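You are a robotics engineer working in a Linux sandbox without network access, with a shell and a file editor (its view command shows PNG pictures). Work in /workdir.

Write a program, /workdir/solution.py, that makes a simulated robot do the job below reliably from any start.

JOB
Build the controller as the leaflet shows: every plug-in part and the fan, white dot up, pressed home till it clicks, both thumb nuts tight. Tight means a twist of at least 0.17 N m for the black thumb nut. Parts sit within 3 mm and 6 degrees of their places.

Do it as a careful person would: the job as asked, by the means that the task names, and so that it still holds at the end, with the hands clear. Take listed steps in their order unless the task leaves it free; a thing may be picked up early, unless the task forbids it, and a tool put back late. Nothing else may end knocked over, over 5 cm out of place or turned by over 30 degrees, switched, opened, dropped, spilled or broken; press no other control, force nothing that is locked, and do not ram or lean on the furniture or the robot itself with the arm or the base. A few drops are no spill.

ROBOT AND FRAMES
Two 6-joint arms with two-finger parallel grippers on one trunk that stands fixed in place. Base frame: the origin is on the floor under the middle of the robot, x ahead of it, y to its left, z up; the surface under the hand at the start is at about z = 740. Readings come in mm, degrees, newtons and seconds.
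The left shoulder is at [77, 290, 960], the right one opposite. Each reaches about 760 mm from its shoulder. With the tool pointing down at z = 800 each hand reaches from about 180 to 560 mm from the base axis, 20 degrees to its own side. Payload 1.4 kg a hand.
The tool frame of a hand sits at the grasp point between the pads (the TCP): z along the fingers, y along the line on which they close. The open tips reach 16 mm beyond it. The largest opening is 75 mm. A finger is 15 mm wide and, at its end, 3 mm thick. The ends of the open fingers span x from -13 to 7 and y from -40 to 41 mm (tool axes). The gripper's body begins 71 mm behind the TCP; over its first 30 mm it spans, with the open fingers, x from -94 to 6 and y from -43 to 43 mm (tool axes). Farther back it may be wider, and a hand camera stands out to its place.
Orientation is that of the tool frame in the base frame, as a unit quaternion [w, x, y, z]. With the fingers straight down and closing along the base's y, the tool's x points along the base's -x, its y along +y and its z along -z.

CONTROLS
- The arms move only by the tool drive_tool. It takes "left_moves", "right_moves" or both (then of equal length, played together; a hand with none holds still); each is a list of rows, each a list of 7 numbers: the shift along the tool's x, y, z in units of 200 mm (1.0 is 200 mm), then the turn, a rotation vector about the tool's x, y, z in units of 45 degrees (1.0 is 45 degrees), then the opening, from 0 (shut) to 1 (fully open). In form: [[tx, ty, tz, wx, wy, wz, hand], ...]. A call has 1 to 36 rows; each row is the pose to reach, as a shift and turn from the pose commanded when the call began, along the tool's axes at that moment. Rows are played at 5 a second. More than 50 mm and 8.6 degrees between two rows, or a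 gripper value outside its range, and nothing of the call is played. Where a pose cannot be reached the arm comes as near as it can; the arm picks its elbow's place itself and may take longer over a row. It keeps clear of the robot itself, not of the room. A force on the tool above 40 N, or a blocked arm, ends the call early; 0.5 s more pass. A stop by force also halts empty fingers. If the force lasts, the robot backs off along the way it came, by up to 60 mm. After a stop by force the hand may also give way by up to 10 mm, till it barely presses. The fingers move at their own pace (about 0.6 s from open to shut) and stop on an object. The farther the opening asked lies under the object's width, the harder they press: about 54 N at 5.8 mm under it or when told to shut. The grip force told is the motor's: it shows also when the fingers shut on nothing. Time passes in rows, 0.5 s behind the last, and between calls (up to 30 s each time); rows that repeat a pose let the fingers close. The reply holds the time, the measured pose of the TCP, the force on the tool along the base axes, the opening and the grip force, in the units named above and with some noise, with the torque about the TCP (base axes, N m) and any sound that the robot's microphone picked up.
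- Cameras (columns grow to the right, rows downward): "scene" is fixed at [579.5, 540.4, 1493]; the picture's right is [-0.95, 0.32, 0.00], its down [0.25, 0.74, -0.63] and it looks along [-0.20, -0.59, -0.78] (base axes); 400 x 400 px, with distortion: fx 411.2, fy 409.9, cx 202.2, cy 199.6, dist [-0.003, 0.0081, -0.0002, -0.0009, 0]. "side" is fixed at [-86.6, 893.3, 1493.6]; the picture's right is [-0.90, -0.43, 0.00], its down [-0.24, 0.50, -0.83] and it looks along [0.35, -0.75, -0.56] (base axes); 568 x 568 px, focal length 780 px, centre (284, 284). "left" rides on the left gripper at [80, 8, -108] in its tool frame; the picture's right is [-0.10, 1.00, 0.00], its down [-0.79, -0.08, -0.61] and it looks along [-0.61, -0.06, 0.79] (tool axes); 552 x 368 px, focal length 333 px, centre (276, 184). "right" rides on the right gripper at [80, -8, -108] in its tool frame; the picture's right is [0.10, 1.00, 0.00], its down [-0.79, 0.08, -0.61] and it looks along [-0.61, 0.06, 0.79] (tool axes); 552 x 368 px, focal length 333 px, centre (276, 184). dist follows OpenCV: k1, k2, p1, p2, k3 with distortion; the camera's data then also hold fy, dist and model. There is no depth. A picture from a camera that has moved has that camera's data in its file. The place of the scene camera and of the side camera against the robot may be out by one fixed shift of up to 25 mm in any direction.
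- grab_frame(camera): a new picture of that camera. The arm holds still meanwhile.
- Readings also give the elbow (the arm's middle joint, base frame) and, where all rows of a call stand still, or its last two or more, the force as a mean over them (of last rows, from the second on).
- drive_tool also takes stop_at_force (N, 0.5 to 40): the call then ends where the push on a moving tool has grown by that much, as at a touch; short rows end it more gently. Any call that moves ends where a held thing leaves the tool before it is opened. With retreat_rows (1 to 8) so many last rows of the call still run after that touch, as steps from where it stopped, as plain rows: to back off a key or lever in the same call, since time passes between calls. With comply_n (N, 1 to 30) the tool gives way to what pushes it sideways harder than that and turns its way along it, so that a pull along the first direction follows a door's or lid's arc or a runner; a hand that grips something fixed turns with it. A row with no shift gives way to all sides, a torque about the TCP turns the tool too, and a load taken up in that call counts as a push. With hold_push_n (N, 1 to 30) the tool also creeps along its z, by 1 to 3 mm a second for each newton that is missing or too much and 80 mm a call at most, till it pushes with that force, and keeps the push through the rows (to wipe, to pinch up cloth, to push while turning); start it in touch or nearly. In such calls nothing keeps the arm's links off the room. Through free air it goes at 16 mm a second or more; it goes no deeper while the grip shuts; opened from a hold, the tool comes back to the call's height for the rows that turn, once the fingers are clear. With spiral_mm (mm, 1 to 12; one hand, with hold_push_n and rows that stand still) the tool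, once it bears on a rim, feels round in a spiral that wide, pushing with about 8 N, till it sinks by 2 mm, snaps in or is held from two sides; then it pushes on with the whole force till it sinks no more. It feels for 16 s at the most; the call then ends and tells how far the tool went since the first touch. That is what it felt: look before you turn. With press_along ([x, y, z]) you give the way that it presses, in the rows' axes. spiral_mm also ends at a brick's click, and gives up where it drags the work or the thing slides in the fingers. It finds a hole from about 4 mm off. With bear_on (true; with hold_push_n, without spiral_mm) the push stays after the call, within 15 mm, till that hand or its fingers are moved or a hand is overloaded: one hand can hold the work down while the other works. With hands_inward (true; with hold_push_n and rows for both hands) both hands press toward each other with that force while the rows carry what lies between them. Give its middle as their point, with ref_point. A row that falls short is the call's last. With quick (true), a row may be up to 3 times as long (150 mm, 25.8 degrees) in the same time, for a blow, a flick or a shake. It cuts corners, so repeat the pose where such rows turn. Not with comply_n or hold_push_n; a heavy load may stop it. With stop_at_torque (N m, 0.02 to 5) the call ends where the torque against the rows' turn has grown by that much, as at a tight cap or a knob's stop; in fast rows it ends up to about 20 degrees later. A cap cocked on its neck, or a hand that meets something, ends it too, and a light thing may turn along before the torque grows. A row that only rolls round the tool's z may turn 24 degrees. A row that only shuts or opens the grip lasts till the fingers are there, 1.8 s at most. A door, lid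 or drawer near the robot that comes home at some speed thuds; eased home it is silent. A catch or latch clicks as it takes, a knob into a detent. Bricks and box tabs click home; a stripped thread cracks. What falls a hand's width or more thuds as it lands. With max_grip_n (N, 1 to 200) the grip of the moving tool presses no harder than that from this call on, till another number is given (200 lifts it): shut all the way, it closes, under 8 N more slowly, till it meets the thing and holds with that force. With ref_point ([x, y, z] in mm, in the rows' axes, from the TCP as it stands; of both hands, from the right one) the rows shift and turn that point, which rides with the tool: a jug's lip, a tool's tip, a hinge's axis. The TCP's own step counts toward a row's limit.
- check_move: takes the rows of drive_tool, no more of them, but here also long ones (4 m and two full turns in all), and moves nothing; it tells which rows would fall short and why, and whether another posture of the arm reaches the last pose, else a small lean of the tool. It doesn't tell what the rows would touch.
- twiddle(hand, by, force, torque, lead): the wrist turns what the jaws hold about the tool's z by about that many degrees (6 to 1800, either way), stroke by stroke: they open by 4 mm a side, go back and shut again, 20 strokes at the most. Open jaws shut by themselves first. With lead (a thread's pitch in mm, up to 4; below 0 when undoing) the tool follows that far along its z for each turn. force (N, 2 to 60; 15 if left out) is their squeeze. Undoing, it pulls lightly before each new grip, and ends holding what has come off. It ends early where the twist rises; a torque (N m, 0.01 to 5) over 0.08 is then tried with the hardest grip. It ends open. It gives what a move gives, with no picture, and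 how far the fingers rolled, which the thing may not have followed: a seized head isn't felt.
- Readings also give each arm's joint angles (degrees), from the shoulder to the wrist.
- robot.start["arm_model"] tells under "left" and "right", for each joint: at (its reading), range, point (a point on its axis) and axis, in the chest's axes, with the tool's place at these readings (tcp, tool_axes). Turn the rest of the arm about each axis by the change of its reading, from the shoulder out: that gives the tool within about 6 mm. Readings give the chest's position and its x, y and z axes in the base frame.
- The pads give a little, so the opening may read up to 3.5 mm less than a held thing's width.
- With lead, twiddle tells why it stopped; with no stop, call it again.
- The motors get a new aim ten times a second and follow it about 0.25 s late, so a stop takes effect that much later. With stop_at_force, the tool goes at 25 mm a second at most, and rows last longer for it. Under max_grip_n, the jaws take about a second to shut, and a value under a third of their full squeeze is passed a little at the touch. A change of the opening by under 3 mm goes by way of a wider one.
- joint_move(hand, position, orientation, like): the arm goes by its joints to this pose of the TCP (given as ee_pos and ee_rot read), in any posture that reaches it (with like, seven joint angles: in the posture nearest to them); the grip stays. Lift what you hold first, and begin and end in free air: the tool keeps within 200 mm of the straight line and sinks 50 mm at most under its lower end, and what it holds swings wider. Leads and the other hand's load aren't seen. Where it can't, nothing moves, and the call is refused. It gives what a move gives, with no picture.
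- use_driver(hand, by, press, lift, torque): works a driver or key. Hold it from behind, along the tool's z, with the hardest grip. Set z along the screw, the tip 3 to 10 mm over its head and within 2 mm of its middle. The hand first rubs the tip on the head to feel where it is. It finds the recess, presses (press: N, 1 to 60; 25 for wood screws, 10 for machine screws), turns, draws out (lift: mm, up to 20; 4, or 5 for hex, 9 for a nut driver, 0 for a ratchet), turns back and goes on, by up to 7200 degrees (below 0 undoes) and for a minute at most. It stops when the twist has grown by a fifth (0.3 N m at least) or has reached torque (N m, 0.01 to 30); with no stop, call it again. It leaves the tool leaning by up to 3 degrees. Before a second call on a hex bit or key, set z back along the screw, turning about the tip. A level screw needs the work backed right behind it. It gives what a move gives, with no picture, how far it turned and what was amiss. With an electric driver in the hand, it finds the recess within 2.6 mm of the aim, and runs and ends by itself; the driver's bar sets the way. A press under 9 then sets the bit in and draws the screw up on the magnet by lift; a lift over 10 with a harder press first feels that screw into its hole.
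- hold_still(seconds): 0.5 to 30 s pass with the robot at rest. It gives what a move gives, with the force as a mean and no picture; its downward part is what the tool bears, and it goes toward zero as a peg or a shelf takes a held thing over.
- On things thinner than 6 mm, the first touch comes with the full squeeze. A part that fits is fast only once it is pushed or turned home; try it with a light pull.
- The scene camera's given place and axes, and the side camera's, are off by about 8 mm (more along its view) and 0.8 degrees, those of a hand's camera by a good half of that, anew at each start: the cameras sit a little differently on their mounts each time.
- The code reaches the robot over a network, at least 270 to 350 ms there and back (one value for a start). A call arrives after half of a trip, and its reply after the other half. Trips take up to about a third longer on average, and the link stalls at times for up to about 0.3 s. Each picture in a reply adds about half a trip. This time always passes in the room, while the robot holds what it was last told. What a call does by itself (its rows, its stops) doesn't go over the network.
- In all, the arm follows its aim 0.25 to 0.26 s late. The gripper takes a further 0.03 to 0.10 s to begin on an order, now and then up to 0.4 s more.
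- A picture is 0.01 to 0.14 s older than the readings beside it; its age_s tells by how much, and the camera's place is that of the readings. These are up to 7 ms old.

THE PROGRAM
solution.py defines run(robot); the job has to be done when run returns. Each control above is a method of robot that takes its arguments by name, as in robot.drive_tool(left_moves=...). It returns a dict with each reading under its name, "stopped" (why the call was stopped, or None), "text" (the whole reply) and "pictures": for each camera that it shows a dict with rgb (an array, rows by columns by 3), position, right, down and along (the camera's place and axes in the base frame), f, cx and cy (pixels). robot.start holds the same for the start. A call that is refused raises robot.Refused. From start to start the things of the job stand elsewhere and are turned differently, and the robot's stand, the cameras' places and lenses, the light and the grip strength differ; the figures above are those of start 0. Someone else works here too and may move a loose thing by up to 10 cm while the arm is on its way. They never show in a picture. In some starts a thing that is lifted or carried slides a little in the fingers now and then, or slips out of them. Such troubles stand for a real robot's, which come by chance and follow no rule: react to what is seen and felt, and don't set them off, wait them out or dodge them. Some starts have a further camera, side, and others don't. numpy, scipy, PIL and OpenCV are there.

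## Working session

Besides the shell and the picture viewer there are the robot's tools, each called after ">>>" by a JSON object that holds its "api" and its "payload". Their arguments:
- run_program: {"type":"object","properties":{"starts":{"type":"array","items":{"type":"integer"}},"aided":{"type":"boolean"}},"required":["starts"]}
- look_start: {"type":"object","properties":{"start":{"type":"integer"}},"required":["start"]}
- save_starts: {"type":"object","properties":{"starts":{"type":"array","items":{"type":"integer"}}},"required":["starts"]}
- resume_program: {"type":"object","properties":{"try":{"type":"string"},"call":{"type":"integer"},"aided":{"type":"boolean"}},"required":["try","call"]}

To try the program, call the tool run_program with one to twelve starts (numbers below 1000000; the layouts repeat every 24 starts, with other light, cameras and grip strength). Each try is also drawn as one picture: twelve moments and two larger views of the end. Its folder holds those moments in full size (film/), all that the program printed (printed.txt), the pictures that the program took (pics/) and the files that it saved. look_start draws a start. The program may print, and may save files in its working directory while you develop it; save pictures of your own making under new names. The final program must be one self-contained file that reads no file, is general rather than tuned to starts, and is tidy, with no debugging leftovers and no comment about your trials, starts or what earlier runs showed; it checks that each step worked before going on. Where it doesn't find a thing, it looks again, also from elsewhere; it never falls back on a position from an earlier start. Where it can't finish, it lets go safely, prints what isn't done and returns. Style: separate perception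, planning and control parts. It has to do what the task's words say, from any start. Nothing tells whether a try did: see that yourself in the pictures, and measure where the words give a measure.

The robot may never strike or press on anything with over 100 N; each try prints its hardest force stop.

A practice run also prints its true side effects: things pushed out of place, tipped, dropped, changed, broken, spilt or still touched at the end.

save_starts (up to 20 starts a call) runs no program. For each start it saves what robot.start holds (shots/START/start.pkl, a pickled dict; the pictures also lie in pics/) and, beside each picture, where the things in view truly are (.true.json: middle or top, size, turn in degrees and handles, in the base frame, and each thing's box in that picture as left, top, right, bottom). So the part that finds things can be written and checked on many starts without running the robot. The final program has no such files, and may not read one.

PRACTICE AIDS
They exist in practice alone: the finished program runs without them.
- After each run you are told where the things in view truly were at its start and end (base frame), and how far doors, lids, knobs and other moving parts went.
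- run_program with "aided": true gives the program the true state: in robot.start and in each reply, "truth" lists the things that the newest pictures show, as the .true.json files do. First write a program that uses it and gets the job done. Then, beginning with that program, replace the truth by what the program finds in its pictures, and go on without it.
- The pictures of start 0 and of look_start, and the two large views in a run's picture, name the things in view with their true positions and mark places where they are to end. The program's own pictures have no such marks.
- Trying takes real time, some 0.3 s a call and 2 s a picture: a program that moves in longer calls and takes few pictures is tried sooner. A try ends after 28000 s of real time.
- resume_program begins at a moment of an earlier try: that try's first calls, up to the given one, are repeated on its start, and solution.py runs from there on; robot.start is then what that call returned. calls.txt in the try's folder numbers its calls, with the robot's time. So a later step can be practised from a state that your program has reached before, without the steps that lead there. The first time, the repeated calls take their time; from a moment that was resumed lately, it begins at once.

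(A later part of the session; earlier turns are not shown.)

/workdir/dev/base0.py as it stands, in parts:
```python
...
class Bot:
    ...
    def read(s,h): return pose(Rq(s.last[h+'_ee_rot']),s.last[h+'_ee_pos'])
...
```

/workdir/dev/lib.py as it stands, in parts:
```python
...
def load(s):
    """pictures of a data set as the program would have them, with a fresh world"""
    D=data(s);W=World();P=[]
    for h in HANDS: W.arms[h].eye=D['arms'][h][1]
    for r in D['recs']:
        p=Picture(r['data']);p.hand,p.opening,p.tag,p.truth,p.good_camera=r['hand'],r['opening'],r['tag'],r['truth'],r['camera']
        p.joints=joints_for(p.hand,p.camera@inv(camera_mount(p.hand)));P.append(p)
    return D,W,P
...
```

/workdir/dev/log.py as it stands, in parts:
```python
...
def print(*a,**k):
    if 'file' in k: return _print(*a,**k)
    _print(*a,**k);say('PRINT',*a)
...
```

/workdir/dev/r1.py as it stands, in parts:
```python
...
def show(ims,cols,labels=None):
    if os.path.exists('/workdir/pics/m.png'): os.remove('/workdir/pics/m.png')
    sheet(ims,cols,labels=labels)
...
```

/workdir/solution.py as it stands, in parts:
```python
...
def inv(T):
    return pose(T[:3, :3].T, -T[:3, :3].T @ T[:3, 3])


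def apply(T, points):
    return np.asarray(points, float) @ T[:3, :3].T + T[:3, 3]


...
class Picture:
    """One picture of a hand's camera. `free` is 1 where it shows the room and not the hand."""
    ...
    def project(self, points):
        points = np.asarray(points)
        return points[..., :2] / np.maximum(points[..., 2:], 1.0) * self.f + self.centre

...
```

>>> {"api": "run_program", "payload": {"starts": [162,168,169,170,171,172,173,174,175,176,177,178]}}

```text
start 162: the program ran to its end; ended at 1427 s after 721 calls; force stops 0; side effects: none; picture: runs/042_start162/film.png
truly, at the start (base frame, mm): grey controller base middle [361.0, -73.0, 788.0], turned -90.0 degrees; green main board middle [501.0, -105.0, 768.0], turned -90.0 degrees; white spacer middle [307.0, 201.0, 771.0], turned -179.0 degrees; white spacer middle [297.0, 83.0, 771.0], turned -162.0 degrees; grey fan bridge middle [327.0, -309.0, 761.0], turned -90.0 degrees; processor module middle [628.0, 199.0, 749.0], turned -95.0 degrees; purple driver module middle [355.0, 70.0, 759.0], turned -144.0 degrees; purple driver module middle [317.0, 151.0, 759.0], turned 136.0 degrees; purple driver module middle [598.0, 51.0, 750.0], turned 5.0 degrees; yellow relay middle [556.0, 175.0, 760.0], turned 5.0 degrees; red fuse middle [209.0, -68.0, 750.0], turned 163.0 degrees; orange terminal middle [501.0, 194.0, 755.0], turned 94.0 degrees; orange terminal middle [473.0, 43.0, 760.0], turned -5.0 degrees; black thumb nut middle [397.0, -220.0, 756.0], turned -97.0 degrees; black thumb nut middle [215.0, -210.0, 747.0], turned 34.0 degrees; black fan middle [418.0, -375.0, 759.0], turned 161.0 degrees
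truly, at the end (base frame, mm): grey controller base middle [362.0, -73.0, 788.0], turned -90.0 degrees; green main board middle [362.0, -73.0, 776.0], turned -90.0 degrees; white spacer middle [368.0, -164.0, 789.0], turned -138.0 degrees; white spacer middle [368.0, 19.0, 789.0], turned 167.0 degrees; grey fan bridge middle [368.0, -72.0, 816.0], turned 90.0 degrees; processor module middle [395.0, -29.0, 777.0], turned -90.0 degrees; purple driver module middle [329.0, -43.0, 778.0], turned 90.0 degrees; purple driver module middle [330.0, -7.0, 778.0], turned 90.0 degrees; purple driver module middle [329.0, -79.0, 778.0], turned 91.0 degrees; yellow relay middle [398.0, -125.0, 779.0], turned -90.0 degrees; red fuse middle [364.0, -127.0, 778.0], turned 90.0 degrees; orange terminal middle [326.0, -153.0, 779.0], turned 90.0 degrees; orange terminal middle [326.0, -117.0, 779.0], turned -90.0 degrees; black thumb nut middle [368.0, -165.0, 822.0], turned -3.0 degrees; black thumb nut middle [368.0, 19.0, 822.0], turned -9.0 degrees; black fan middle [368.0, -72.0, 825.0], turned -90.0 degrees
The controller is built.

start 168: the program ran to its end; ended at 1298 s after 660 calls; force stops 0; side effects: none; picture: runs/042_start168/film.png
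truly, at the start (base frame, mm): grey controller base middle [411.0, -73.0, 788.0], turned -90.0 degrees; green main board middle [551.0, -105.0, 768.0], turned -90.0 degrees; white spacer middle [350.0, 204.0, 771.0], turned 10.0 degrees; white spacer middle [318.0, -196.0, 762.0], turned 159.0 degrees; grey fan bridge middle [377.0, -309.0, 761.0], turned -90.0 degrees; processor module middle [325.0, 287.0, 749.0], turned -14.0 degrees; purple driver module middle [522.0, 210.0, 759.0], turned 82.0 degrees; purple driver module middle [607.0, 195.0, 759.0], turned 104.0 degrees; purple driver module middle [473.0, 159.0, 759.0], turned 160.0 degrees; yellow relay middle [358.0, 67.0, 760.0], turned -130.0 degrees; red fuse middle [375.0, 136.0, 759.0], turned -20.0 degrees; orange terminal middle [304.0, -67.0, 751.0], turned -30.0 degrees; orange terminal middle [439.0, 202.0, 760.0], turned 117.0 degrees; black thumb nut middle [573.0, -259.0, 756.0], turned -153.0 degrees; black thumb nut middle [583.0, -364.0, 756.0], turned 148.0 degrees; black fan middle [448.0, -271.0, 759.0], turned 37.0 degrees
truly, at the end (base frame, mm): grey controller base middle [412.0, -73.0, 788.0], turned -90.0 degrees; green main board middle [412.0, -74.0, 776.0], turned -90.0 degrees; white spacer middle [419.0, 19.0, 789.0], turned 26.0 degrees; white spacer middle [417.0, -165.0, 789.0], turned -112.0 degrees; grey fan bridge middle [418.0, -73.0, 816.0], turned 90.0 degrees; processor module middle [446.0, -30.0, 777.0], turned -90.0 degrees; purple driver module middle [380.0, -7.0, 778.0], turned 90.0 degrees; purple driver module middle [380.0, -79.0, 778.0], turned 90.0 degrees; purple driver module middle [380.0, -43.0, 778.0], turned 89.0 degrees; yellow relay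 middle [447.0, -126.0, 779.0], turned -91.0 degrees; red fuse middle [413.0, -128.0, 778.0], turned -90.0 degrees; orange terminal middle [375.0, -153.0, 779.0], turned 90.0 degrees; orange terminal middle [376.0, -118.0, 779.0], turned 90.0 degrees; black thumb nut middle [419.0, 19.0, 822.0], turned -151.0 degrees; black thumb nut middle [417.0, -165.0, 822.0], turned -28.0 degrees; black fan middle [418.0, -73.0, 825.0], turned 0.0 degrees
The controller is built.

start 169: the program ran to its end; ended at 1191 s after 578 calls; force stops 0; side effects: none; picture: runs/042_start169/film.png
truly, at the start (base frame, mm): grey controller base middle [361.0, -123.0, 788.0], turned -90.0 degrees; green main board middle [501.0, -155.0, 768.0], turned -90.0 degrees; white spacer middle [371.0, 105.0, 771.0], turned 59.0 degrees; white spacer middle [335.0, 184.0, 762.0], turned -73.0 degrees; grey fan bridge middle [327.0, -359.0, 761.0], turned -90.0 degrees; processor module middle [438.0, 152.0, 758.0], turned 179.0 degrees; purple driver module middle [338.0, 21.0, 759.0], turned -137.0 degrees; purple driver module middle [438.0, 91.0, 759.0], turned 80.0 degrees; purple driver module middle [267.0, -84.0, 750.0], turned -93.0 degrees; yellow relay middle [578.0, 124.0, 751.0], turned 130.0 degrees; red fuse middle [240.0, 71.0, 750.0], turned -60.0 degrees; orange terminal middle [381.0, 18.0, 760.0], turned 42.0 degrees; orange terminal middle [227.0, 140.0, 751.0], turned 86.0 degrees; black thumb nut middle [224.0, -349.0, 747.0], turned -167.0 degrees; black thumb nut middle [409.0, -416.0, 756.0], turned -139.0 degrees; black fan middle [410.0, -324.0, 759.0], turned -46.0 degrees
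truly, at the end (base frame, mm): grey controller base middle [361.0, -123.0, 788.0], turned -90.0 degrees; green main board middle [361.0, -123.0, 776.0], turned -90.0 degrees; white spacer middle [367.0, -215.0, 789.0], turned 106.0 degrees; white spacer middle [367.0, -31.0, 789.0], turned -58.0 degrees; grey fan bridge middle [368.0, -123.0, 816.0], turned 90.0 degrees; processor module middle [395.0, -79.0, 777.0], turned -91.0 degrees; purple driver module middle [329.0, -129.0, 778.0], turned 90.0 degrees; purple driver module middle [330.0, -57.0, 778.0], turned 91.0 degrees; purple driver module middle [330.0, -93.0, 778.0], turned -90.0 degrees; yellow relay middle [397.0, -175.0, 779.0], turned 90.0 degrees; red fuse middle [363.0, -177.0, 778.0], turned -89.0 degrees; orange terminal middle [325.0, -166.0, 779.0], turned -89.0 degrees; orange terminal middle [325.0, -202.0, 779.0], turned 90.0 degrees; black thumb nut middle [367.0, -215.0, 822.0], turned -22.0 degrees; black thumb nut middle [367.0, -31.0, 822.0], turned 37.0 degrees; black fan middle [368.0, -123.0, 825.0], turned 90.0 degrees
The controller is built.

start 170: the program ran to its end; ended at 2204 s after 1155 calls; force stops 0; side effects: none; picture: runs/042_start170/film.png
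truly, at the start (base frame, mm): grey controller base middle [411.0, -123.0, 788.0], turned -90.0 degrees; green main board middle [551.0, -155.0, 768.0], turned -90.0 degrees; white spacer middle [309.0, 50.0, 762.0], turned 95.0 degrees; white spacer middle [318.0, 99.0, 762.0], turned -49.0 degrees; grey fan bridge middle [377.0, -359.0, 761.0], turned -90.0 degrees; processor module middle [624.0, 110.0, 755.0], turned -149.0 degrees; purple driver module middle [355.0, 119.0, 759.0], turned -102.0 degrees; purple driver module middle [432.0, 61.0, 759.0], turned 136.0 degrees; purple driver module middle [610.0, 2.0, 759.0], turned -149.0 degrees; yellow relay middle [458.0, 7.0, 760.0], turned -14.0 degrees; red fuse middle [362.0, 21.0, 759.0], turned -121.0 degrees; orange terminal middle [260.0, -144.0, 751.0], turned -21.0 degrees; orange terminal middle [453.0, -264.0, 760.0], turned -47.0 degrees; black thumb nut middle [451.0, -404.0, 756.0], turned -93.0 degrees; black thumb nut middle [271.0, -404.0, 747.0], turned -28.0 degrees; black fan middle [471.0, -321.0, 759.0], turned -54.0 degrees
truly, at the end (base frame, mm): grey controller base middle [412.0, -123.0, 788.0], turned -90.0 degrees; green main board middle [412.0, -124.0, 776.0], turned -90.0 degrees; white spacer middle [418.0, -31.0, 789.0], turned 63.0 degrees; white spacer middle [419.0, -215.0, 789.0], turned -81.0 degrees; grey fan bridge middle [418.0, -124.0, 816.0], turned 90.0 degrees; processor module middle [446.0, -80.0, 777.0], turned -90.0 degrees; purple driver module middle [381.0, -130.0, 778.0], turned -90.0 degrees; purple driver module middle [381.0, -58.0, 778.0], turned 90.0 degrees; purple driver module middle [381.0, -94.0, 778.0], turned -90.0 degrees; yellow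 relay middle [448.0, -176.0, 779.0], turned -91.0 degrees; red fuse middle [414.0, -178.0, 778.0], turned -90.0 degrees; orange terminal middle [376.0, -204.0, 779.0], turned 90.0 degrees; orange terminal middle [376.0, -168.0, 779.0], turned 90.0 degrees; black thumb nut middle [418.0, -31.0, 822.0], turned -82.0 degrees; black thumb nut middle [418.0, -215.0, 822.0], turned 96.0 degrees; black fan middle [418.0, -124.0, 825.0], turned 0.0 degrees
Trying again: the fingers missed the processor.
Trying again: the nut did not go onto the posts.
The controller is built.

start 171: the program ran to its end; ended at 1207 s after 609 calls; force stops 0; side effects: none; picture: runs/042_start171/film.png
truly, at the start (base frame, mm): grey controller base middle [361.0, -23.0, 788.0], turned -90.0 degrees; green main board middle [501.0, -55.0, 768.0], turned -90.0 degrees; white spacer middle [265.0, 291.0, 762.0], turned 37.0 degrees; white spacer middle [429.0, 250.0, 771.0], turned -31.0 degrees; grey fan bridge middle [327.0, -259.0, 761.0], turned -90.0 degrees; processor module middle [263.0, 202.0, 750.0], turned 148.0 degrees; purple driver module middle [369.0, 144.0, 759.0], turned 156.0 degrees; purple driver module middle [471.0, 254.0, 759.0], turned -124.0 degrees; purple driver module middle [224.0, 146.0, 750.0], turned -116.0 degrees; yellow relay middle [265.0, 77.0, 751.0], turned -149.0 degrees; red fuse middle [559.0, 248.0, 759.0], turned 7.0 degrees; orange terminal middle [203.0, 287.0, 751.0], turned 169.0 degrees; orange terminal middle [302.0, 298.0, 751.0], turned -23.0 degrees; black thumb nut middle [411.0, -193.0, 756.0], turned -18.0 degrees; black thumb nut middle [402.0, -344.0, 756.0], turned -161.0 degrees; black fan middle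 [244.0, -126.0, 750.0], turned 107.0 degrees
truly, at the end (base frame, mm): grey controller base middle [361.0, -23.0, 788.0], turned -90.0 degrees; green main board middle [360.0, -23.0, 776.0], turned -90.0 degrees; white spacer middle [367.0, 69.0, 789.0], turned -99.0 degrees; white spacer middle [367.0, -115.0, 789.0], turned -166.0 degrees; grey fan bridge middle [367.0, -23.0, 816.0], turned -90.0 degrees; processor module middle [395.0, 21.0, 777.0], turned -91.0 degrees; purple driver module middle [329.0, 43.0, 778.0], turned 89.0 degrees; purple driver module middle [328.0, 7.0, 778.0], turned 89.0 degrees; purple driver module middle [328.0, -29.0, 778.0], turned -90.0 degrees; yellow relay middle [396.0, -74.0, 779.0], turned 90.0 degrees; red fuse middle [362.0, -77.0, 778.0], turned -91.0 degrees; orange terminal middle [324.0, -102.0, 779.0], turned 89.0 degrees; orange terminal middle [324.0, -66.0, 779.0], turned -91.0 degrees; black thumb nut middle [366.0, -115.0, 822.0], turned 66.0 degrees; black thumb nut middle [367.0, 69.0, 822.0], turned -41.0 degrees; black fan middle [367.0, -23.0, 825.0], turned -179.0 degrees
The controller is built.

start 172: the program ran to its end; ended at 1219 s after 597 calls; force stops 0; side effects: none; picture: runs/042_start172/film.png
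truly, at the start (base frame, mm): grey controller base middle [411.0, -73.0, 788.0], turned -90.0 degrees; green main board middle [551.0, -105.0, 768.0], turned -90.0 degrees; white spacer middle [608.0, 61.0, 771.0], turned 151.0 degrees; white spacer middle [605.0, 197.0, 771.0], turned -84.0 degrees; grey fan bridge middle [377.0, -309.0, 761.0], turned -90.0 degrees; processor module middle [570.0, 150.0, 758.0], turned -90.0 degrees; purple driver module middle [379.0, 202.0, 759.0], turned 92.0 degrees; purple driver module middle [410.0, 153.0, 759.0], turned 11.0 degrees; purple driver module middle [425.0, 106.0, 759.0], turned 175.0 degrees; yellow relay middle [569.0, 200.0, 760.0], turned 110.0 degrees; red fuse middle [401.0, 66.0, 759.0], turned -100.0 degrees; orange terminal middle [268.0, 112.0, 751.0], turned -126.0 degrees; orange terminal middle [336.0, 76.0, 760.0], turned 54.0 degrees; black thumb nut middle [486.0, -423.0, 756.0], turned 26.0 degrees; black thumb nut middle [469.0, -241.0, 756.0], turned -170.0 degrees; black fan middle [286.0, -220.0, 750.0], turned 28.0 degrees
truly, at the end (base frame, mm): grey controller base middle [411.0, -73.0, 788.0], turned -90.0 degrees; green main board middle [411.0, -73.0, 776.0], turned -90.0 degrees; white spacer middle [418.0, 18.0, 789.0], turned 106.0 degrees; white spacer middle [417.0, -166.0, 789.0], turned -112.0 degrees; grey fan bridge middle [417.0, -74.0, 816.0], turned 89.0 degrees; processor module middle [446.0, -30.0, 777.0], turned -90.0 degrees; purple driver module middle [380.0, -7.0, 778.0], turned 89.0 degrees; purple driver module middle [379.0, -79.0, 778.0], turned -90.0 degrees; purple driver module middle [379.0, -43.0, 778.0], turned 90.0 degrees; yellow relay middle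 [447.0, -126.0, 779.0], turned 90.0 degrees; red fuse middle [413.0, -127.0, 778.0], turned -91.0 degrees; orange terminal middle [375.0, -153.0, 779.0], turned -90.0 degrees; orange terminal middle [375.0, -117.0, 779.0], turned -90.0 degrees; black thumb nut middle [417.0, -165.0, 822.0], turned 43.0 degrees; black thumb nut middle [417.0, 19.0, 822.0], turned -122.0 degrees; black fan middle [417.0, -74.0, 825.0], turned 0.0 degrees
The controller is built.

start 173: the program ran to its end; ended at 1210 s after 564 calls; force stops 0; side effects: none; picture: runs/042_start173/film.png
truly, at the start (base frame, mm): grey controller base middle [411.0, -73.0, 788.0], turned -90.0 degrees; green main board middle [551.0, -105.0, 768.0], turned -90.0 degrees; white spacer middle [298.0, 132.0, 762.0], turned 165.0 degrees; white spacer middle [350.0, 111.0, 771.0], turned 149.0 degrees; grey fan bridge middle [377.0, -309.0, 761.0], turned -90.0 degrees; processor module middle [386.0, 209.0, 758.0], turned -23.0 degrees; purple driver module middle [404.0, 105.0, 759.0], turned 15.0 degrees; purple driver module middle [315.0, -12.0, 750.0], turned -45.0 degrees; purple driver module middle [320.0, 283.0, 750.0], turned 72.0 degrees; yellow relay middle [268.0, 85.0, 751.0], turned 94.0 degrees; red fuse middle [421.0, 166.0, 759.0], turned -135.0 degrees; orange terminal middle [365.0, 79.0, 760.0], turned 165.0 degrees; orange terminal middle [307.0, -74.0, 751.0], turned 80.0 degrees; black thumb nut middle [433.0, -378.0, 756.0], turned -29.0 degrees; black thumb nut middle [446.0, -283.0, 756.0], turned -23.0 degrees; black fan middle [445.0, -224.0, 759.0], turned -118.0 degrees
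truly, at the end (base frame, mm): grey controller base middle [411.0, -73.0, 788.0], turned -90.0 degrees; green main board middle [411.0, -73.0, 776.0], turned -90.0 degrees; white spacer middle [417.0, 19.0, 789.0], turned 134.0 degrees; white spacer middle [417.0, -165.0, 789.0], turned 178.0 degrees; grey fan bridge middle [417.0, -73.0, 816.0], turned -90.0 degrees; processor module middle [445.0, -30.0, 777.0], turned -90.0 degrees; purple driver module middle [380.0, -7.0, 778.0], turned -90.0 degrees; purple driver module middle [379.0, -43.0, 778.0], turned -90.0 degrees; purple driver module middle [379.0, -79.0, 778.0], turned -90.0 degrees; yellow relay middle [447.0, -126.0, 779.0], turned 90.0 degrees; red fuse middle [413.0, -128.0, 778.0], turned 90.0 degrees; orange terminal middle [375.0, -118.0, 779.0], turned -90.0 degrees; orange terminal middle [375.0, -154.0, 779.0], turned 90.0 degrees; black thumb nut middle [417.0, -165.0, 822.0], turned 123.0 degrees; black thumb nut middle [417.0, 19.0, 822.0], turned 82.0 degrees; black fan middle [417.0, -73.0, 825.0], turned -90.0 degrees
The controller is built.

start 174: the program ran to its end; ended at 1554 s after 769 calls; force stops 0; side effects: none; picture: runs/042_start174/film.png
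truly, at the start (base frame, mm): grey controller base middle [461.0, -23.0, 788.0], turned -90.0 degrees; green main board middle [601.0, -55.0, 768.0], turned -90.0 degrees; white spacer middle [390.0, 321.0, 762.0], turned -89.0 degrees; white spacer middle [322.0, 136.0, 762.0], turned -114.0 degrees; grey fan bridge middle [427.0, -259.0, 761.0], turned -90.0 degrees; processor module middle [328.0, 239.0, 749.0], turned 118.0 degrees; purple driver module middle [460.0, 314.0, 750.0], turned -100.0 degrees; purple driver module middle [710.0, 239.0, 750.0], turned 77.0 degrees; purple driver module middle [366.0, 25.0, 750.0], turned 42.0 degrees; yellow relay middle [584.0, 100.0, 760.0], turned -64.0 degrees; red fuse middle [525.0, 131.0, 759.0], turned 10.0 degrees; orange terminal middle [351.0, 242.0, 746.0], turned 119.0 degrees; orange terminal middle [581.0, -207.0, 760.0], turned 2.0 degrees; black thumb nut middle [312.0, -274.0, 747.0], turned -86.0 degrees; black thumb nut middle [533.0, -343.0, 756.0], turned -121.0 degrees; black fan middle [347.0, -100.0, 750.0], turned 26.0 degrees
truly, at the end (base frame, mm): grey controller base middle [464.0, -22.0, 788.0], turned -92.0 degrees; green main board middle [464.0, -22.0, 776.0], turned -92.0 degrees; white spacer middle [472.0, 70.0, 789.0], turned -101.0 degrees; white spacer middle [467.0, -114.0, 789.0], turned -160.0 degrees; grey fan bridge middle [470.0, -21.0, 816.0], turned -92.0 degrees; processor module middle [499.0, 22.0, 777.0], turned -92.0 degrees; purple driver module middle [434.0, 45.0, 778.0], turned 87.0 degrees; purple driver module middle [432.0, -26.0, 780.0], turned 88.0 degrees; purple driver module middle [433.0, 9.0, 778.0], turned 89.0 degrees; yellow relay middle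 [498.0, -75.0, 779.0], turned -92.0 degrees; red fuse middle [464.0, -76.0, 778.0], turned -92.0 degrees; orange terminal middle [425.0, -100.0, 779.0], turned 89.0 degrees; orange terminal middle [426.0, -64.0, 779.0], turned 88.0 degrees; black thumb nut middle [472.0, 70.0, 822.0], turned -179.0 degrees; black thumb nut middle [467.0, -114.0, 822.0], turned 60.0 degrees; black fan middle [470.0, -21.0, 825.0], turned -2.0 degrees
Trying again: a thing has slipped out of the fingers.
The controller is built.

start 175: the program ran to its end; ended at 1636 s after 769 calls; force stops 0; side effects: none; picture: runs/042_start175/film.png
truly, at the start (base frame, mm): grey controller base middle [461.0, -23.0, 788.0], turned -90.0 degrees; green main board middle [601.0, -55.0, 768.0], turned -90.0 degrees; white spacer middle [454.0, 172.0, 771.0], turned -126.0 degrees; white spacer middle [319.0, -56.0, 762.0], turned 38.0 degrees; grey fan bridge middle [427.0, -259.0, 761.0], turned -90.0 degrees; processor module middle [349.0, 107.0, 749.0], turned 49.0 degrees; purple driver module middle [477.0, 240.0, 759.0], turned -2.0 degrees; purple driver module middle [472.0, 132.0, 759.0], turned 84.0 degrees; purple driver module middle [367.0, 202.0, 750.0], turned -29.0 degrees; yellow relay middle [653.0, 110.0, 760.0], turned 28.0 degrees; red fuse middle [650.0, 209.0, 759.0], turned 69.0 degrees; orange terminal middle [390.0, 275.0, 751.0], turned -88.0 degrees; orange terminal middle [370.0, -115.0, 751.0], turned -89.0 degrees; black thumb nut middle [509.0, -241.0, 756.0], turned -91.0 degrees; black thumb nut middle [346.0, -233.0, 747.0], turned -33.0 degrees; black fan middle [341.0, -169.0, 750.0], turned 49.0 degrees
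truly, at the end (base frame, mm): grey controller base middle [462.0, -23.0, 788.0], turned -90.0 degrees; green main board middle [462.0, -23.0, 776.0], turned -90.0 degrees; white spacer middle [468.0, -115.0, 789.0], turned -97.0 degrees; white spacer middle [468.0, 69.0, 789.0], turned 38.0 degrees; grey fan bridge middle [468.0, -23.0, 816.0], turned -90.0 degrees; processor module middle [496.0, 21.0, 777.0], turned -90.0 degrees; purple driver module middle [430.0, 7.0, 778.0], turned -90.0 degrees; purple driver module middle [430.0, 43.0, 778.0], turned 90.0 degrees; purple driver module middle [430.0, -29.0, 778.0], turned -90.0 degrees; yellow relay middle [497.0, -75.0, 779.0], turned 90.0 degrees; red fuse middle [464.0, -77.0, 778.0], turned 89.0 degrees; orange terminal middle [425.0, -103.0, 779.0], turned -90.0 degrees; orange terminal middle [426.0, -67.0, 779.0], turned -90.0 degrees; black thumb nut middle [468.0, -115.0, 822.0], turned 59.0 degrees; black thumb nut middle [468.0, 69.0, 822.0], turned 167.0 degrees; black fan middle [468.0, -23.0, 825.0], turned 90.0 degrees
Trying again: a thing has slipped out of the fingers.
Trying again: a thing has slipped out of the fingers.
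The controller is built.

start 176: the program ran to its end; ended at 1774 s after 903 calls; force stops 0; side effects: none; picture: runs/042_start176/film.png
truly, at the start (base frame, mm): grey controller base middle [461.0, -73.0, 788.0], turned -90.0 degrees; green main board middle [601.0, -105.0, 768.0], turned -90.0 degrees; white spacer middle [368.0, -103.0, 762.0], turned 6.0 degrees; white spacer middle [336.0, -219.0, 762.0], turned 22.0 degrees; grey fan bridge middle [427.0, -309.0, 761.0], turned -90.0 degrees; processor module middle [620.0, 150.0, 758.0], turned -90.0 degrees; purple driver module middle [708.0, 47.0, 750.0], turned -9.0 degrees; purple driver module middle [326.0, -84.0, 750.0], turned 175.0 degrees; purple driver module middle [390.0, 131.0, 759.0], turned 151.0 degrees; yellow relay middle [404.0, 85.0, 760.0], turned -36.0 degrees; red fuse middle [411.0, 235.0, 743.0], turned 178.0 degrees; orange terminal middle [338.0, -158.0, 751.0], turned 35.0 degrees; orange terminal middle [310.0, 95.0, 751.0], turned 29.0 degrees; black thumb nut middle [716.0, -354.0, 747.0], turned -96.0 degrees; black thumb nut middle [532.0, -369.0, 756.0], turned 130.0 degrees; black fan middle [530.0, -310.0, 759.0], turned -90.0 degrees
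truly, at the end (base frame, mm): grey controller base middle [457.0, -72.0, 788.0], turned -90.0 degrees; green main board middle [457.0, -73.0, 776.0], turned -90.0 degrees; white spacer middle [463.0, -164.0, 789.0], turned -70.0 degrees; white spacer middle [462.0, 20.0, 789.0], turned 110.0 degrees; grey fan bridge middle [463.0, -72.0, 816.0], turned 90.0 degrees; processor module middle [491.0, -28.0, 777.0], turned -90.0 degrees; purple driver module middle [425.0, -79.0, 778.0], turned -90.0 degrees; purple driver module middle [425.0, -43.0, 778.0], turned 91.0 degrees; purple driver module middle [424.0, -7.0, 778.0], turned 90.0 degrees; yellow relay middle [493.0, -124.0, 779.0], turned -90.0 degrees; red fuse middle [459.0, -127.0, 778.0], turned 91.0 degrees; orange terminal middle [422.0, -153.0, 779.0], turned 91.0 degrees; orange terminal middle [421.0, -117.0, 779.0], turned -90.0 degrees; black thumb nut middle [462.0, 20.0, 822.0], turned 88.0 degrees; black thumb nut middle [463.0, -164.0, 822.0], turned -57.0 degrees; black fan middle [463.0, -72.0, 825.0], turned -89.0 degrees
Trying again: the fingers missed the driver.
Trying again: the fingers missed the driver.
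Trying again: the fingers missed the driver.
Trying again: the hand did not get round the nut.
Trying again: the fan did not click home.
The controller is built.

start 177: the program ran to its end; ended at 1293 s after 669 calls; force stops 0; side effects: none; picture: runs/042_start177/film.png
truly, at the start (base frame, mm): grey controller base middle [362.0, -20.0, 788.0], turned 100.0 degrees; green main board middle [551.0, -55.0, 768.0], turned -90.0 degrees; white spacer middle [272.0, 125.0, 762.0], turned 51.0 degrees; white spacer middle [427.0, 148.0, 771.0], turned -66.0 degrees; grey fan bridge middle [377.0, -259.0, 761.0], turned -90.0 degrees; processor module middle [567.0, 241.0, 758.0], turned -13.0 degrees; purple driver module middle [470.0, 4.0, 759.0], turned -88.0 degrees; purple driver module middle [471.0, 249.0, 759.0], turned -127.0 degrees; purple driver module middle [483.0, 81.0, 759.0], turned -142.0 degrees; yellow relay middle [698.0, 230.0, 751.0], turned 93.0 degrees; red fuse middle [355.0, 323.0, 750.0], turned 20.0 degrees; orange terminal middle [316.0, 184.0, 751.0], turned -167.0 degrees; orange terminal middle [344.0, 142.0, 760.0], turned 52.0 degrees; black thumb nut middle [479.0, -346.0, 756.0], turned -15.0 degrees; black thumb nut middle [565.0, -295.0, 756.0], turned -90.0 degrees; black fan middle [455.0, -202.0, 759.0], turned 48.0 degrees
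truly, at the end (base frame, mm): grey controller base middle [362.0, -20.0, 788.0], turned 101.0 degrees; green main board middle [363.0, -19.0, 776.0], turned 100.0 degrees; white spacer middle [373.0, -111.0, 789.0], turned 87.0 degrees; white spacer middle [339.0, 69.0, 789.0], turned -116.0 degrees; grey fan bridge middle [356.0, -22.0, 816.0], turned -80.0 degrees; processor module middle [337.0, -69.0, 777.0], turned 101.0 degrees; purple driver module middle [406.0, -79.0, 778.0], turned -79.0 degrees; purple driver module middle [399.0, -43.0, 778.0], turned 100.0 degrees; purple driver module middle [393.0, -8.0, 778.0], turned 100.0 degrees; yellow relay middle [318.0, 25.0, 779.0], turned 100.0 degrees; red fuse middle [351.0, 33.0, 777.0], turned -80.0 degrees; orange terminal middle [383.0, 66.0, 779.0], turned 100.0 degrees; orange terminal middle [390.0, 30.0, 779.0], turned 100.0 degrees; black thumb nut middle [339.0, 69.0, 822.0], turned -34.0 degrees; black thumb nut middle [373.0, -111.0, 822.0], turned -100.0 degrees; black fan middle [356.0, -22.0, 825.0], turned 101.0 degrees
The controller is built.

start 178: the program ran to its end; ended at 1484 s after 699 calls; force stops 0; side effects: none; picture: runs/042_start178/film.png
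truly, at the start (base frame, mm): grey controller base middle [411.0, -123.0, 788.0], turned -90.0 degrees; green main board middle [551.0, -155.0, 768.0], turned -90.0 degrees; white spacer middle [476.0, 19.0, 771.0], turned 162.0 degrees; white spacer middle [367.0, 264.0, 762.0], turned -39.0 degrees; grey fan bridge middle [377.0, -359.0, 761.0], turned -90.0 degrees; processor module middle [297.0, 128.0, 749.0], turned -119.0 degrees; purple driver module middle [307.0, 11.0, 750.0], turned 76.0 degrees; purple driver module middle [362.0, 108.0, 759.0], turned 169.0 degrees; purple driver module middle [349.0, 22.0, 759.0], turned 36.0 degrees; yellow relay middle [276.0, -83.0, 751.0], turned 106.0 degrees; red fuse middle [347.0, 203.0, 750.0], turned -79.0 degrees; orange terminal middle [656.0, 146.0, 746.0], turned -85.0 degrees; orange terminal middle [418.0, 39.0, 760.0], turned -11.0 degrees; black thumb nut middle [494.0, -408.0, 756.0], turned 176.0 degrees; black thumb nut middle [309.0, -350.0, 747.0], turned -58.0 degrees; black fan middle [470.0, -322.0, 759.0], turned -173.0 degrees
truly, at the end (base frame, mm): grey controller base middle [411.0, -123.0, 788.0], turned -90.0 degrees; green main board middle [412.0, -123.0, 776.0], turned -90.0 degrees; white spacer middle [417.0, -215.0, 789.0], turned 54.0 degrees; white spacer middle [418.0, -30.0, 789.0], turned -178.0 degrees; grey fan bridge middle [418.0, -122.0, 816.0], turned 90.0 degrees; processor module middle [446.0, -79.0, 777.0], turned -90.0 degrees; purple driver module middle [380.0, -129.0, 778.0], turned 91.0 degrees; purple driver module middle [380.0, -93.0, 778.0], turned 90.0 degrees; purple driver module middle [380.0, -57.0, 778.0], turned 90.0 degrees; yellow relay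 middle [448.0, -176.0, 779.0], turned 90.0 degrees; red fuse middle [414.0, -177.0, 778.0], turned -90.0 degrees; orange terminal middle [375.0, -203.0, 779.0], turned -90.0 degrees; orange terminal middle [376.0, -167.0, 779.0], turned -90.0 degrees; black thumb nut middle [417.0, -215.0, 822.0], turned -173.0 degrees; black thumb nut middle [418.0, -31.0, 822.0], turned 52.0 degrees; black fan middle [418.0, -122.0, 825.0], turned 0.0 degrees
Trying again: the fuse did not click home.
The controller is built.
```

```bash
cd /workdir/dev; cp ../solution.py final_c.py; cat > t14.py <<'EOF'
from r1 import *
import json
from PIL import Image
D='/workdir/runs/042_start174/pics/'
c=np.array([432,-26,780.])
def loadp(f):
    d=json.load(open(f));d['rgb']=np.array(Image.open(f[:-5]+'.png').convert('RGB'));return Picture(d)
fs=sorted([f for f in glob.glob(D+'*.json') if 'left' in f or 'right' in f],key=lambda f:int(os.path.basename(f).split('_')[0]))
ims,labs=[],[]
for f in fs:
    n=int(os.path.basename(f).split('_')[0])
    p=loadp(f);X=apply(inv(p.camera),c);u=p.project(X)
    if 60<X[2]<230 and 20<u[0]<530 and 10<u[1]<260 and n>120:
        r=55*p.f/X[2];s=290/(2*r);M=np.array([[1/s,0,u[0]-r],[0,1/s,u[1]-r]])
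        ims.append(cv2.warpAffine((255*(p.rgb/255)**.7).astype(np.uint8),M,(290,290),flags=cv2.INTER_CUBIC|cv2.WARP_INVERSE_MAP));labs.append(os.path.basename(f)[:-5])
print(labs);show(ims[:25],5,labels=labs[:25])
EOF
timeout 100 python3 t14.py; awk '{d=$2-p; p=$2; if($1>150 && $1<330) printf "%s:%s%.0f ", $1, ($4=="grab_frame"?"P":""), d}' /workdir/runs/042_start174/calls.txt
```

```text
['160_right', '176_right', '182_right', '185_right', '213_left', '220_left', '222_left', '225_left', '227_left', '236_left', '244_left', '263_left', '273_left', '291_left', '351_right', '355_right', '362_right', '407_right', '409_right', '417_right', '439_right', '442_right', '452_right', '527_right', '529_right', '540_right', '693_right', '797_left']
151:1 152:P0 153:1 154:1 155:P0 156:1 157:1 158:6 159:1 160:2 161:1 162:1 163:P0 164:6 165:2 166:P0 167:4 168:P0 169:6 170:P0 171:1 172:1 173:1 174:1 175:1 176:1 177:1 178:6 179:1 180:P0 181:1 182:1 183:4 184:1 185:1 186:1 187:P0 188:4 189:P0 190:5 191:P0 192:5 193:P0 194:1 195:1 196:1 197:1 198:1 199:1 200:2 201:1 202:P0 203:2 204:1 205:6 206:1 207:2 208:1 209:P0 210:4 211:P0 212:2 213:P0 214:4 215:P0 216:1 217:1 218:1 219:1 220:1 221:1 222:1 223:1 224:1 225:4 226:1 227:P0 228:2 229:1 230:18 231:1 232:2 233:1 234:1 235:1 236:P0 237:4 238:P0 239:6 240:P0 241:4 242:P0 243:2 244:1 245:1 246:1 247:1 248:1 249:1 250:1 251:4 252:1 253:P0 254:2 255:1 256:5 257:1 258:1 259:1 260:P0 261:2 262:P0 263:6 264:P0 265:4 266:P0 267:2 268:1 269:1 270:1 271:1 272:1 273:1 274:2 275:1 276:1 277:1 278:1 279:P0 280:2 281:1 282:P0 283:2 284:1 285:9 286:1 287:1 288:1 289:P0 290:5 291:4 292:P0 293:6 294:P0 295:4 296:P0 297:1 298:1 299:1 300:1 301:2 302:1 303:1 304:1 305:1 306:4 307:1 308:1 309:P0 310:2 311:1 312:1 313:P0 314:2 315:1 316:4 317:1 318:2 319:1 320:P0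 321:5 322:3 323:P0 324:3 325:P0 326:6 327:6 328:P0 329:1 
```

View /workdir/pics/m.png

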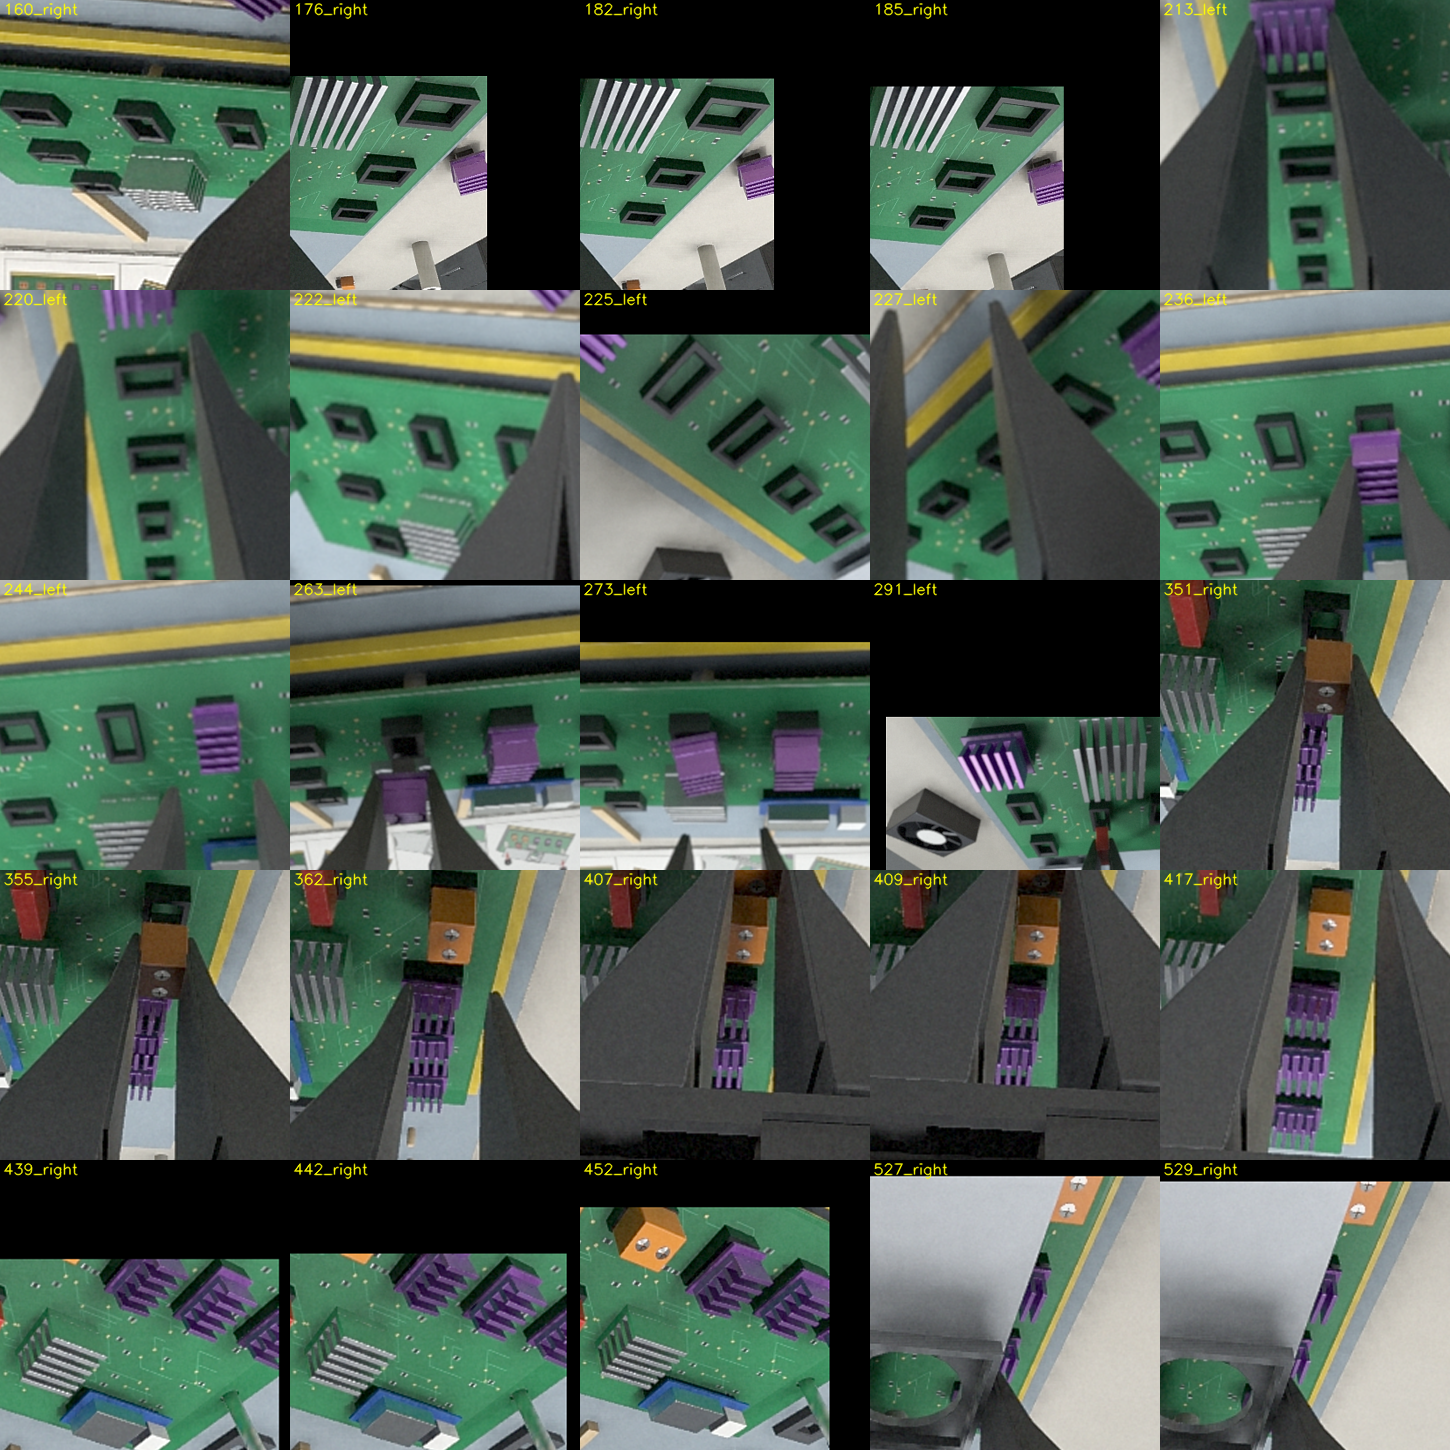

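```bash
cd /workdir; cmp solution.py runs/042_start178/solution.py && echo identical; python3 -c "compile(open('solution.py').read(),'s','exec');print('compiles')"; grep -nE "open\(|pickle|truth|STATE|RESUME|TODO" solution.py; grep -n "^import\|^from\|print(" solution.py; cat runs/042_start1{6[289],7*}/printed.txt | sort | uniq -c
```

```text
identical
compiles
6:import functools
7:import itertools
8:import re
10:import cv2
11:import numpy as np
2391:                print(f'Trying again: {trouble}.')
2447:                print(f'While making good: {mishap}.')
2456:                print(f'While clearing the hands: {mishap}.')
2465:        print(f'Stopped: {reason}.')
2467:    print('Not done: ' + ', '.join(step.kind.name for step in job.open_steps) if job.open_steps else 'The controller is built.')
     12 The controller is built.
      3 Trying again: a thing has slipped out of the fingers.
      1 Trying again: the fan did not click home.
      3 Trying again: the fingers missed the driver.
      1 Trying again: the fingers missed the processor.
      1 Trying again: the fuse did not click home.
      1 Trying again: the hand did not get round the nut.
      1 Trying again: the nut did not go onto the posts.
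```

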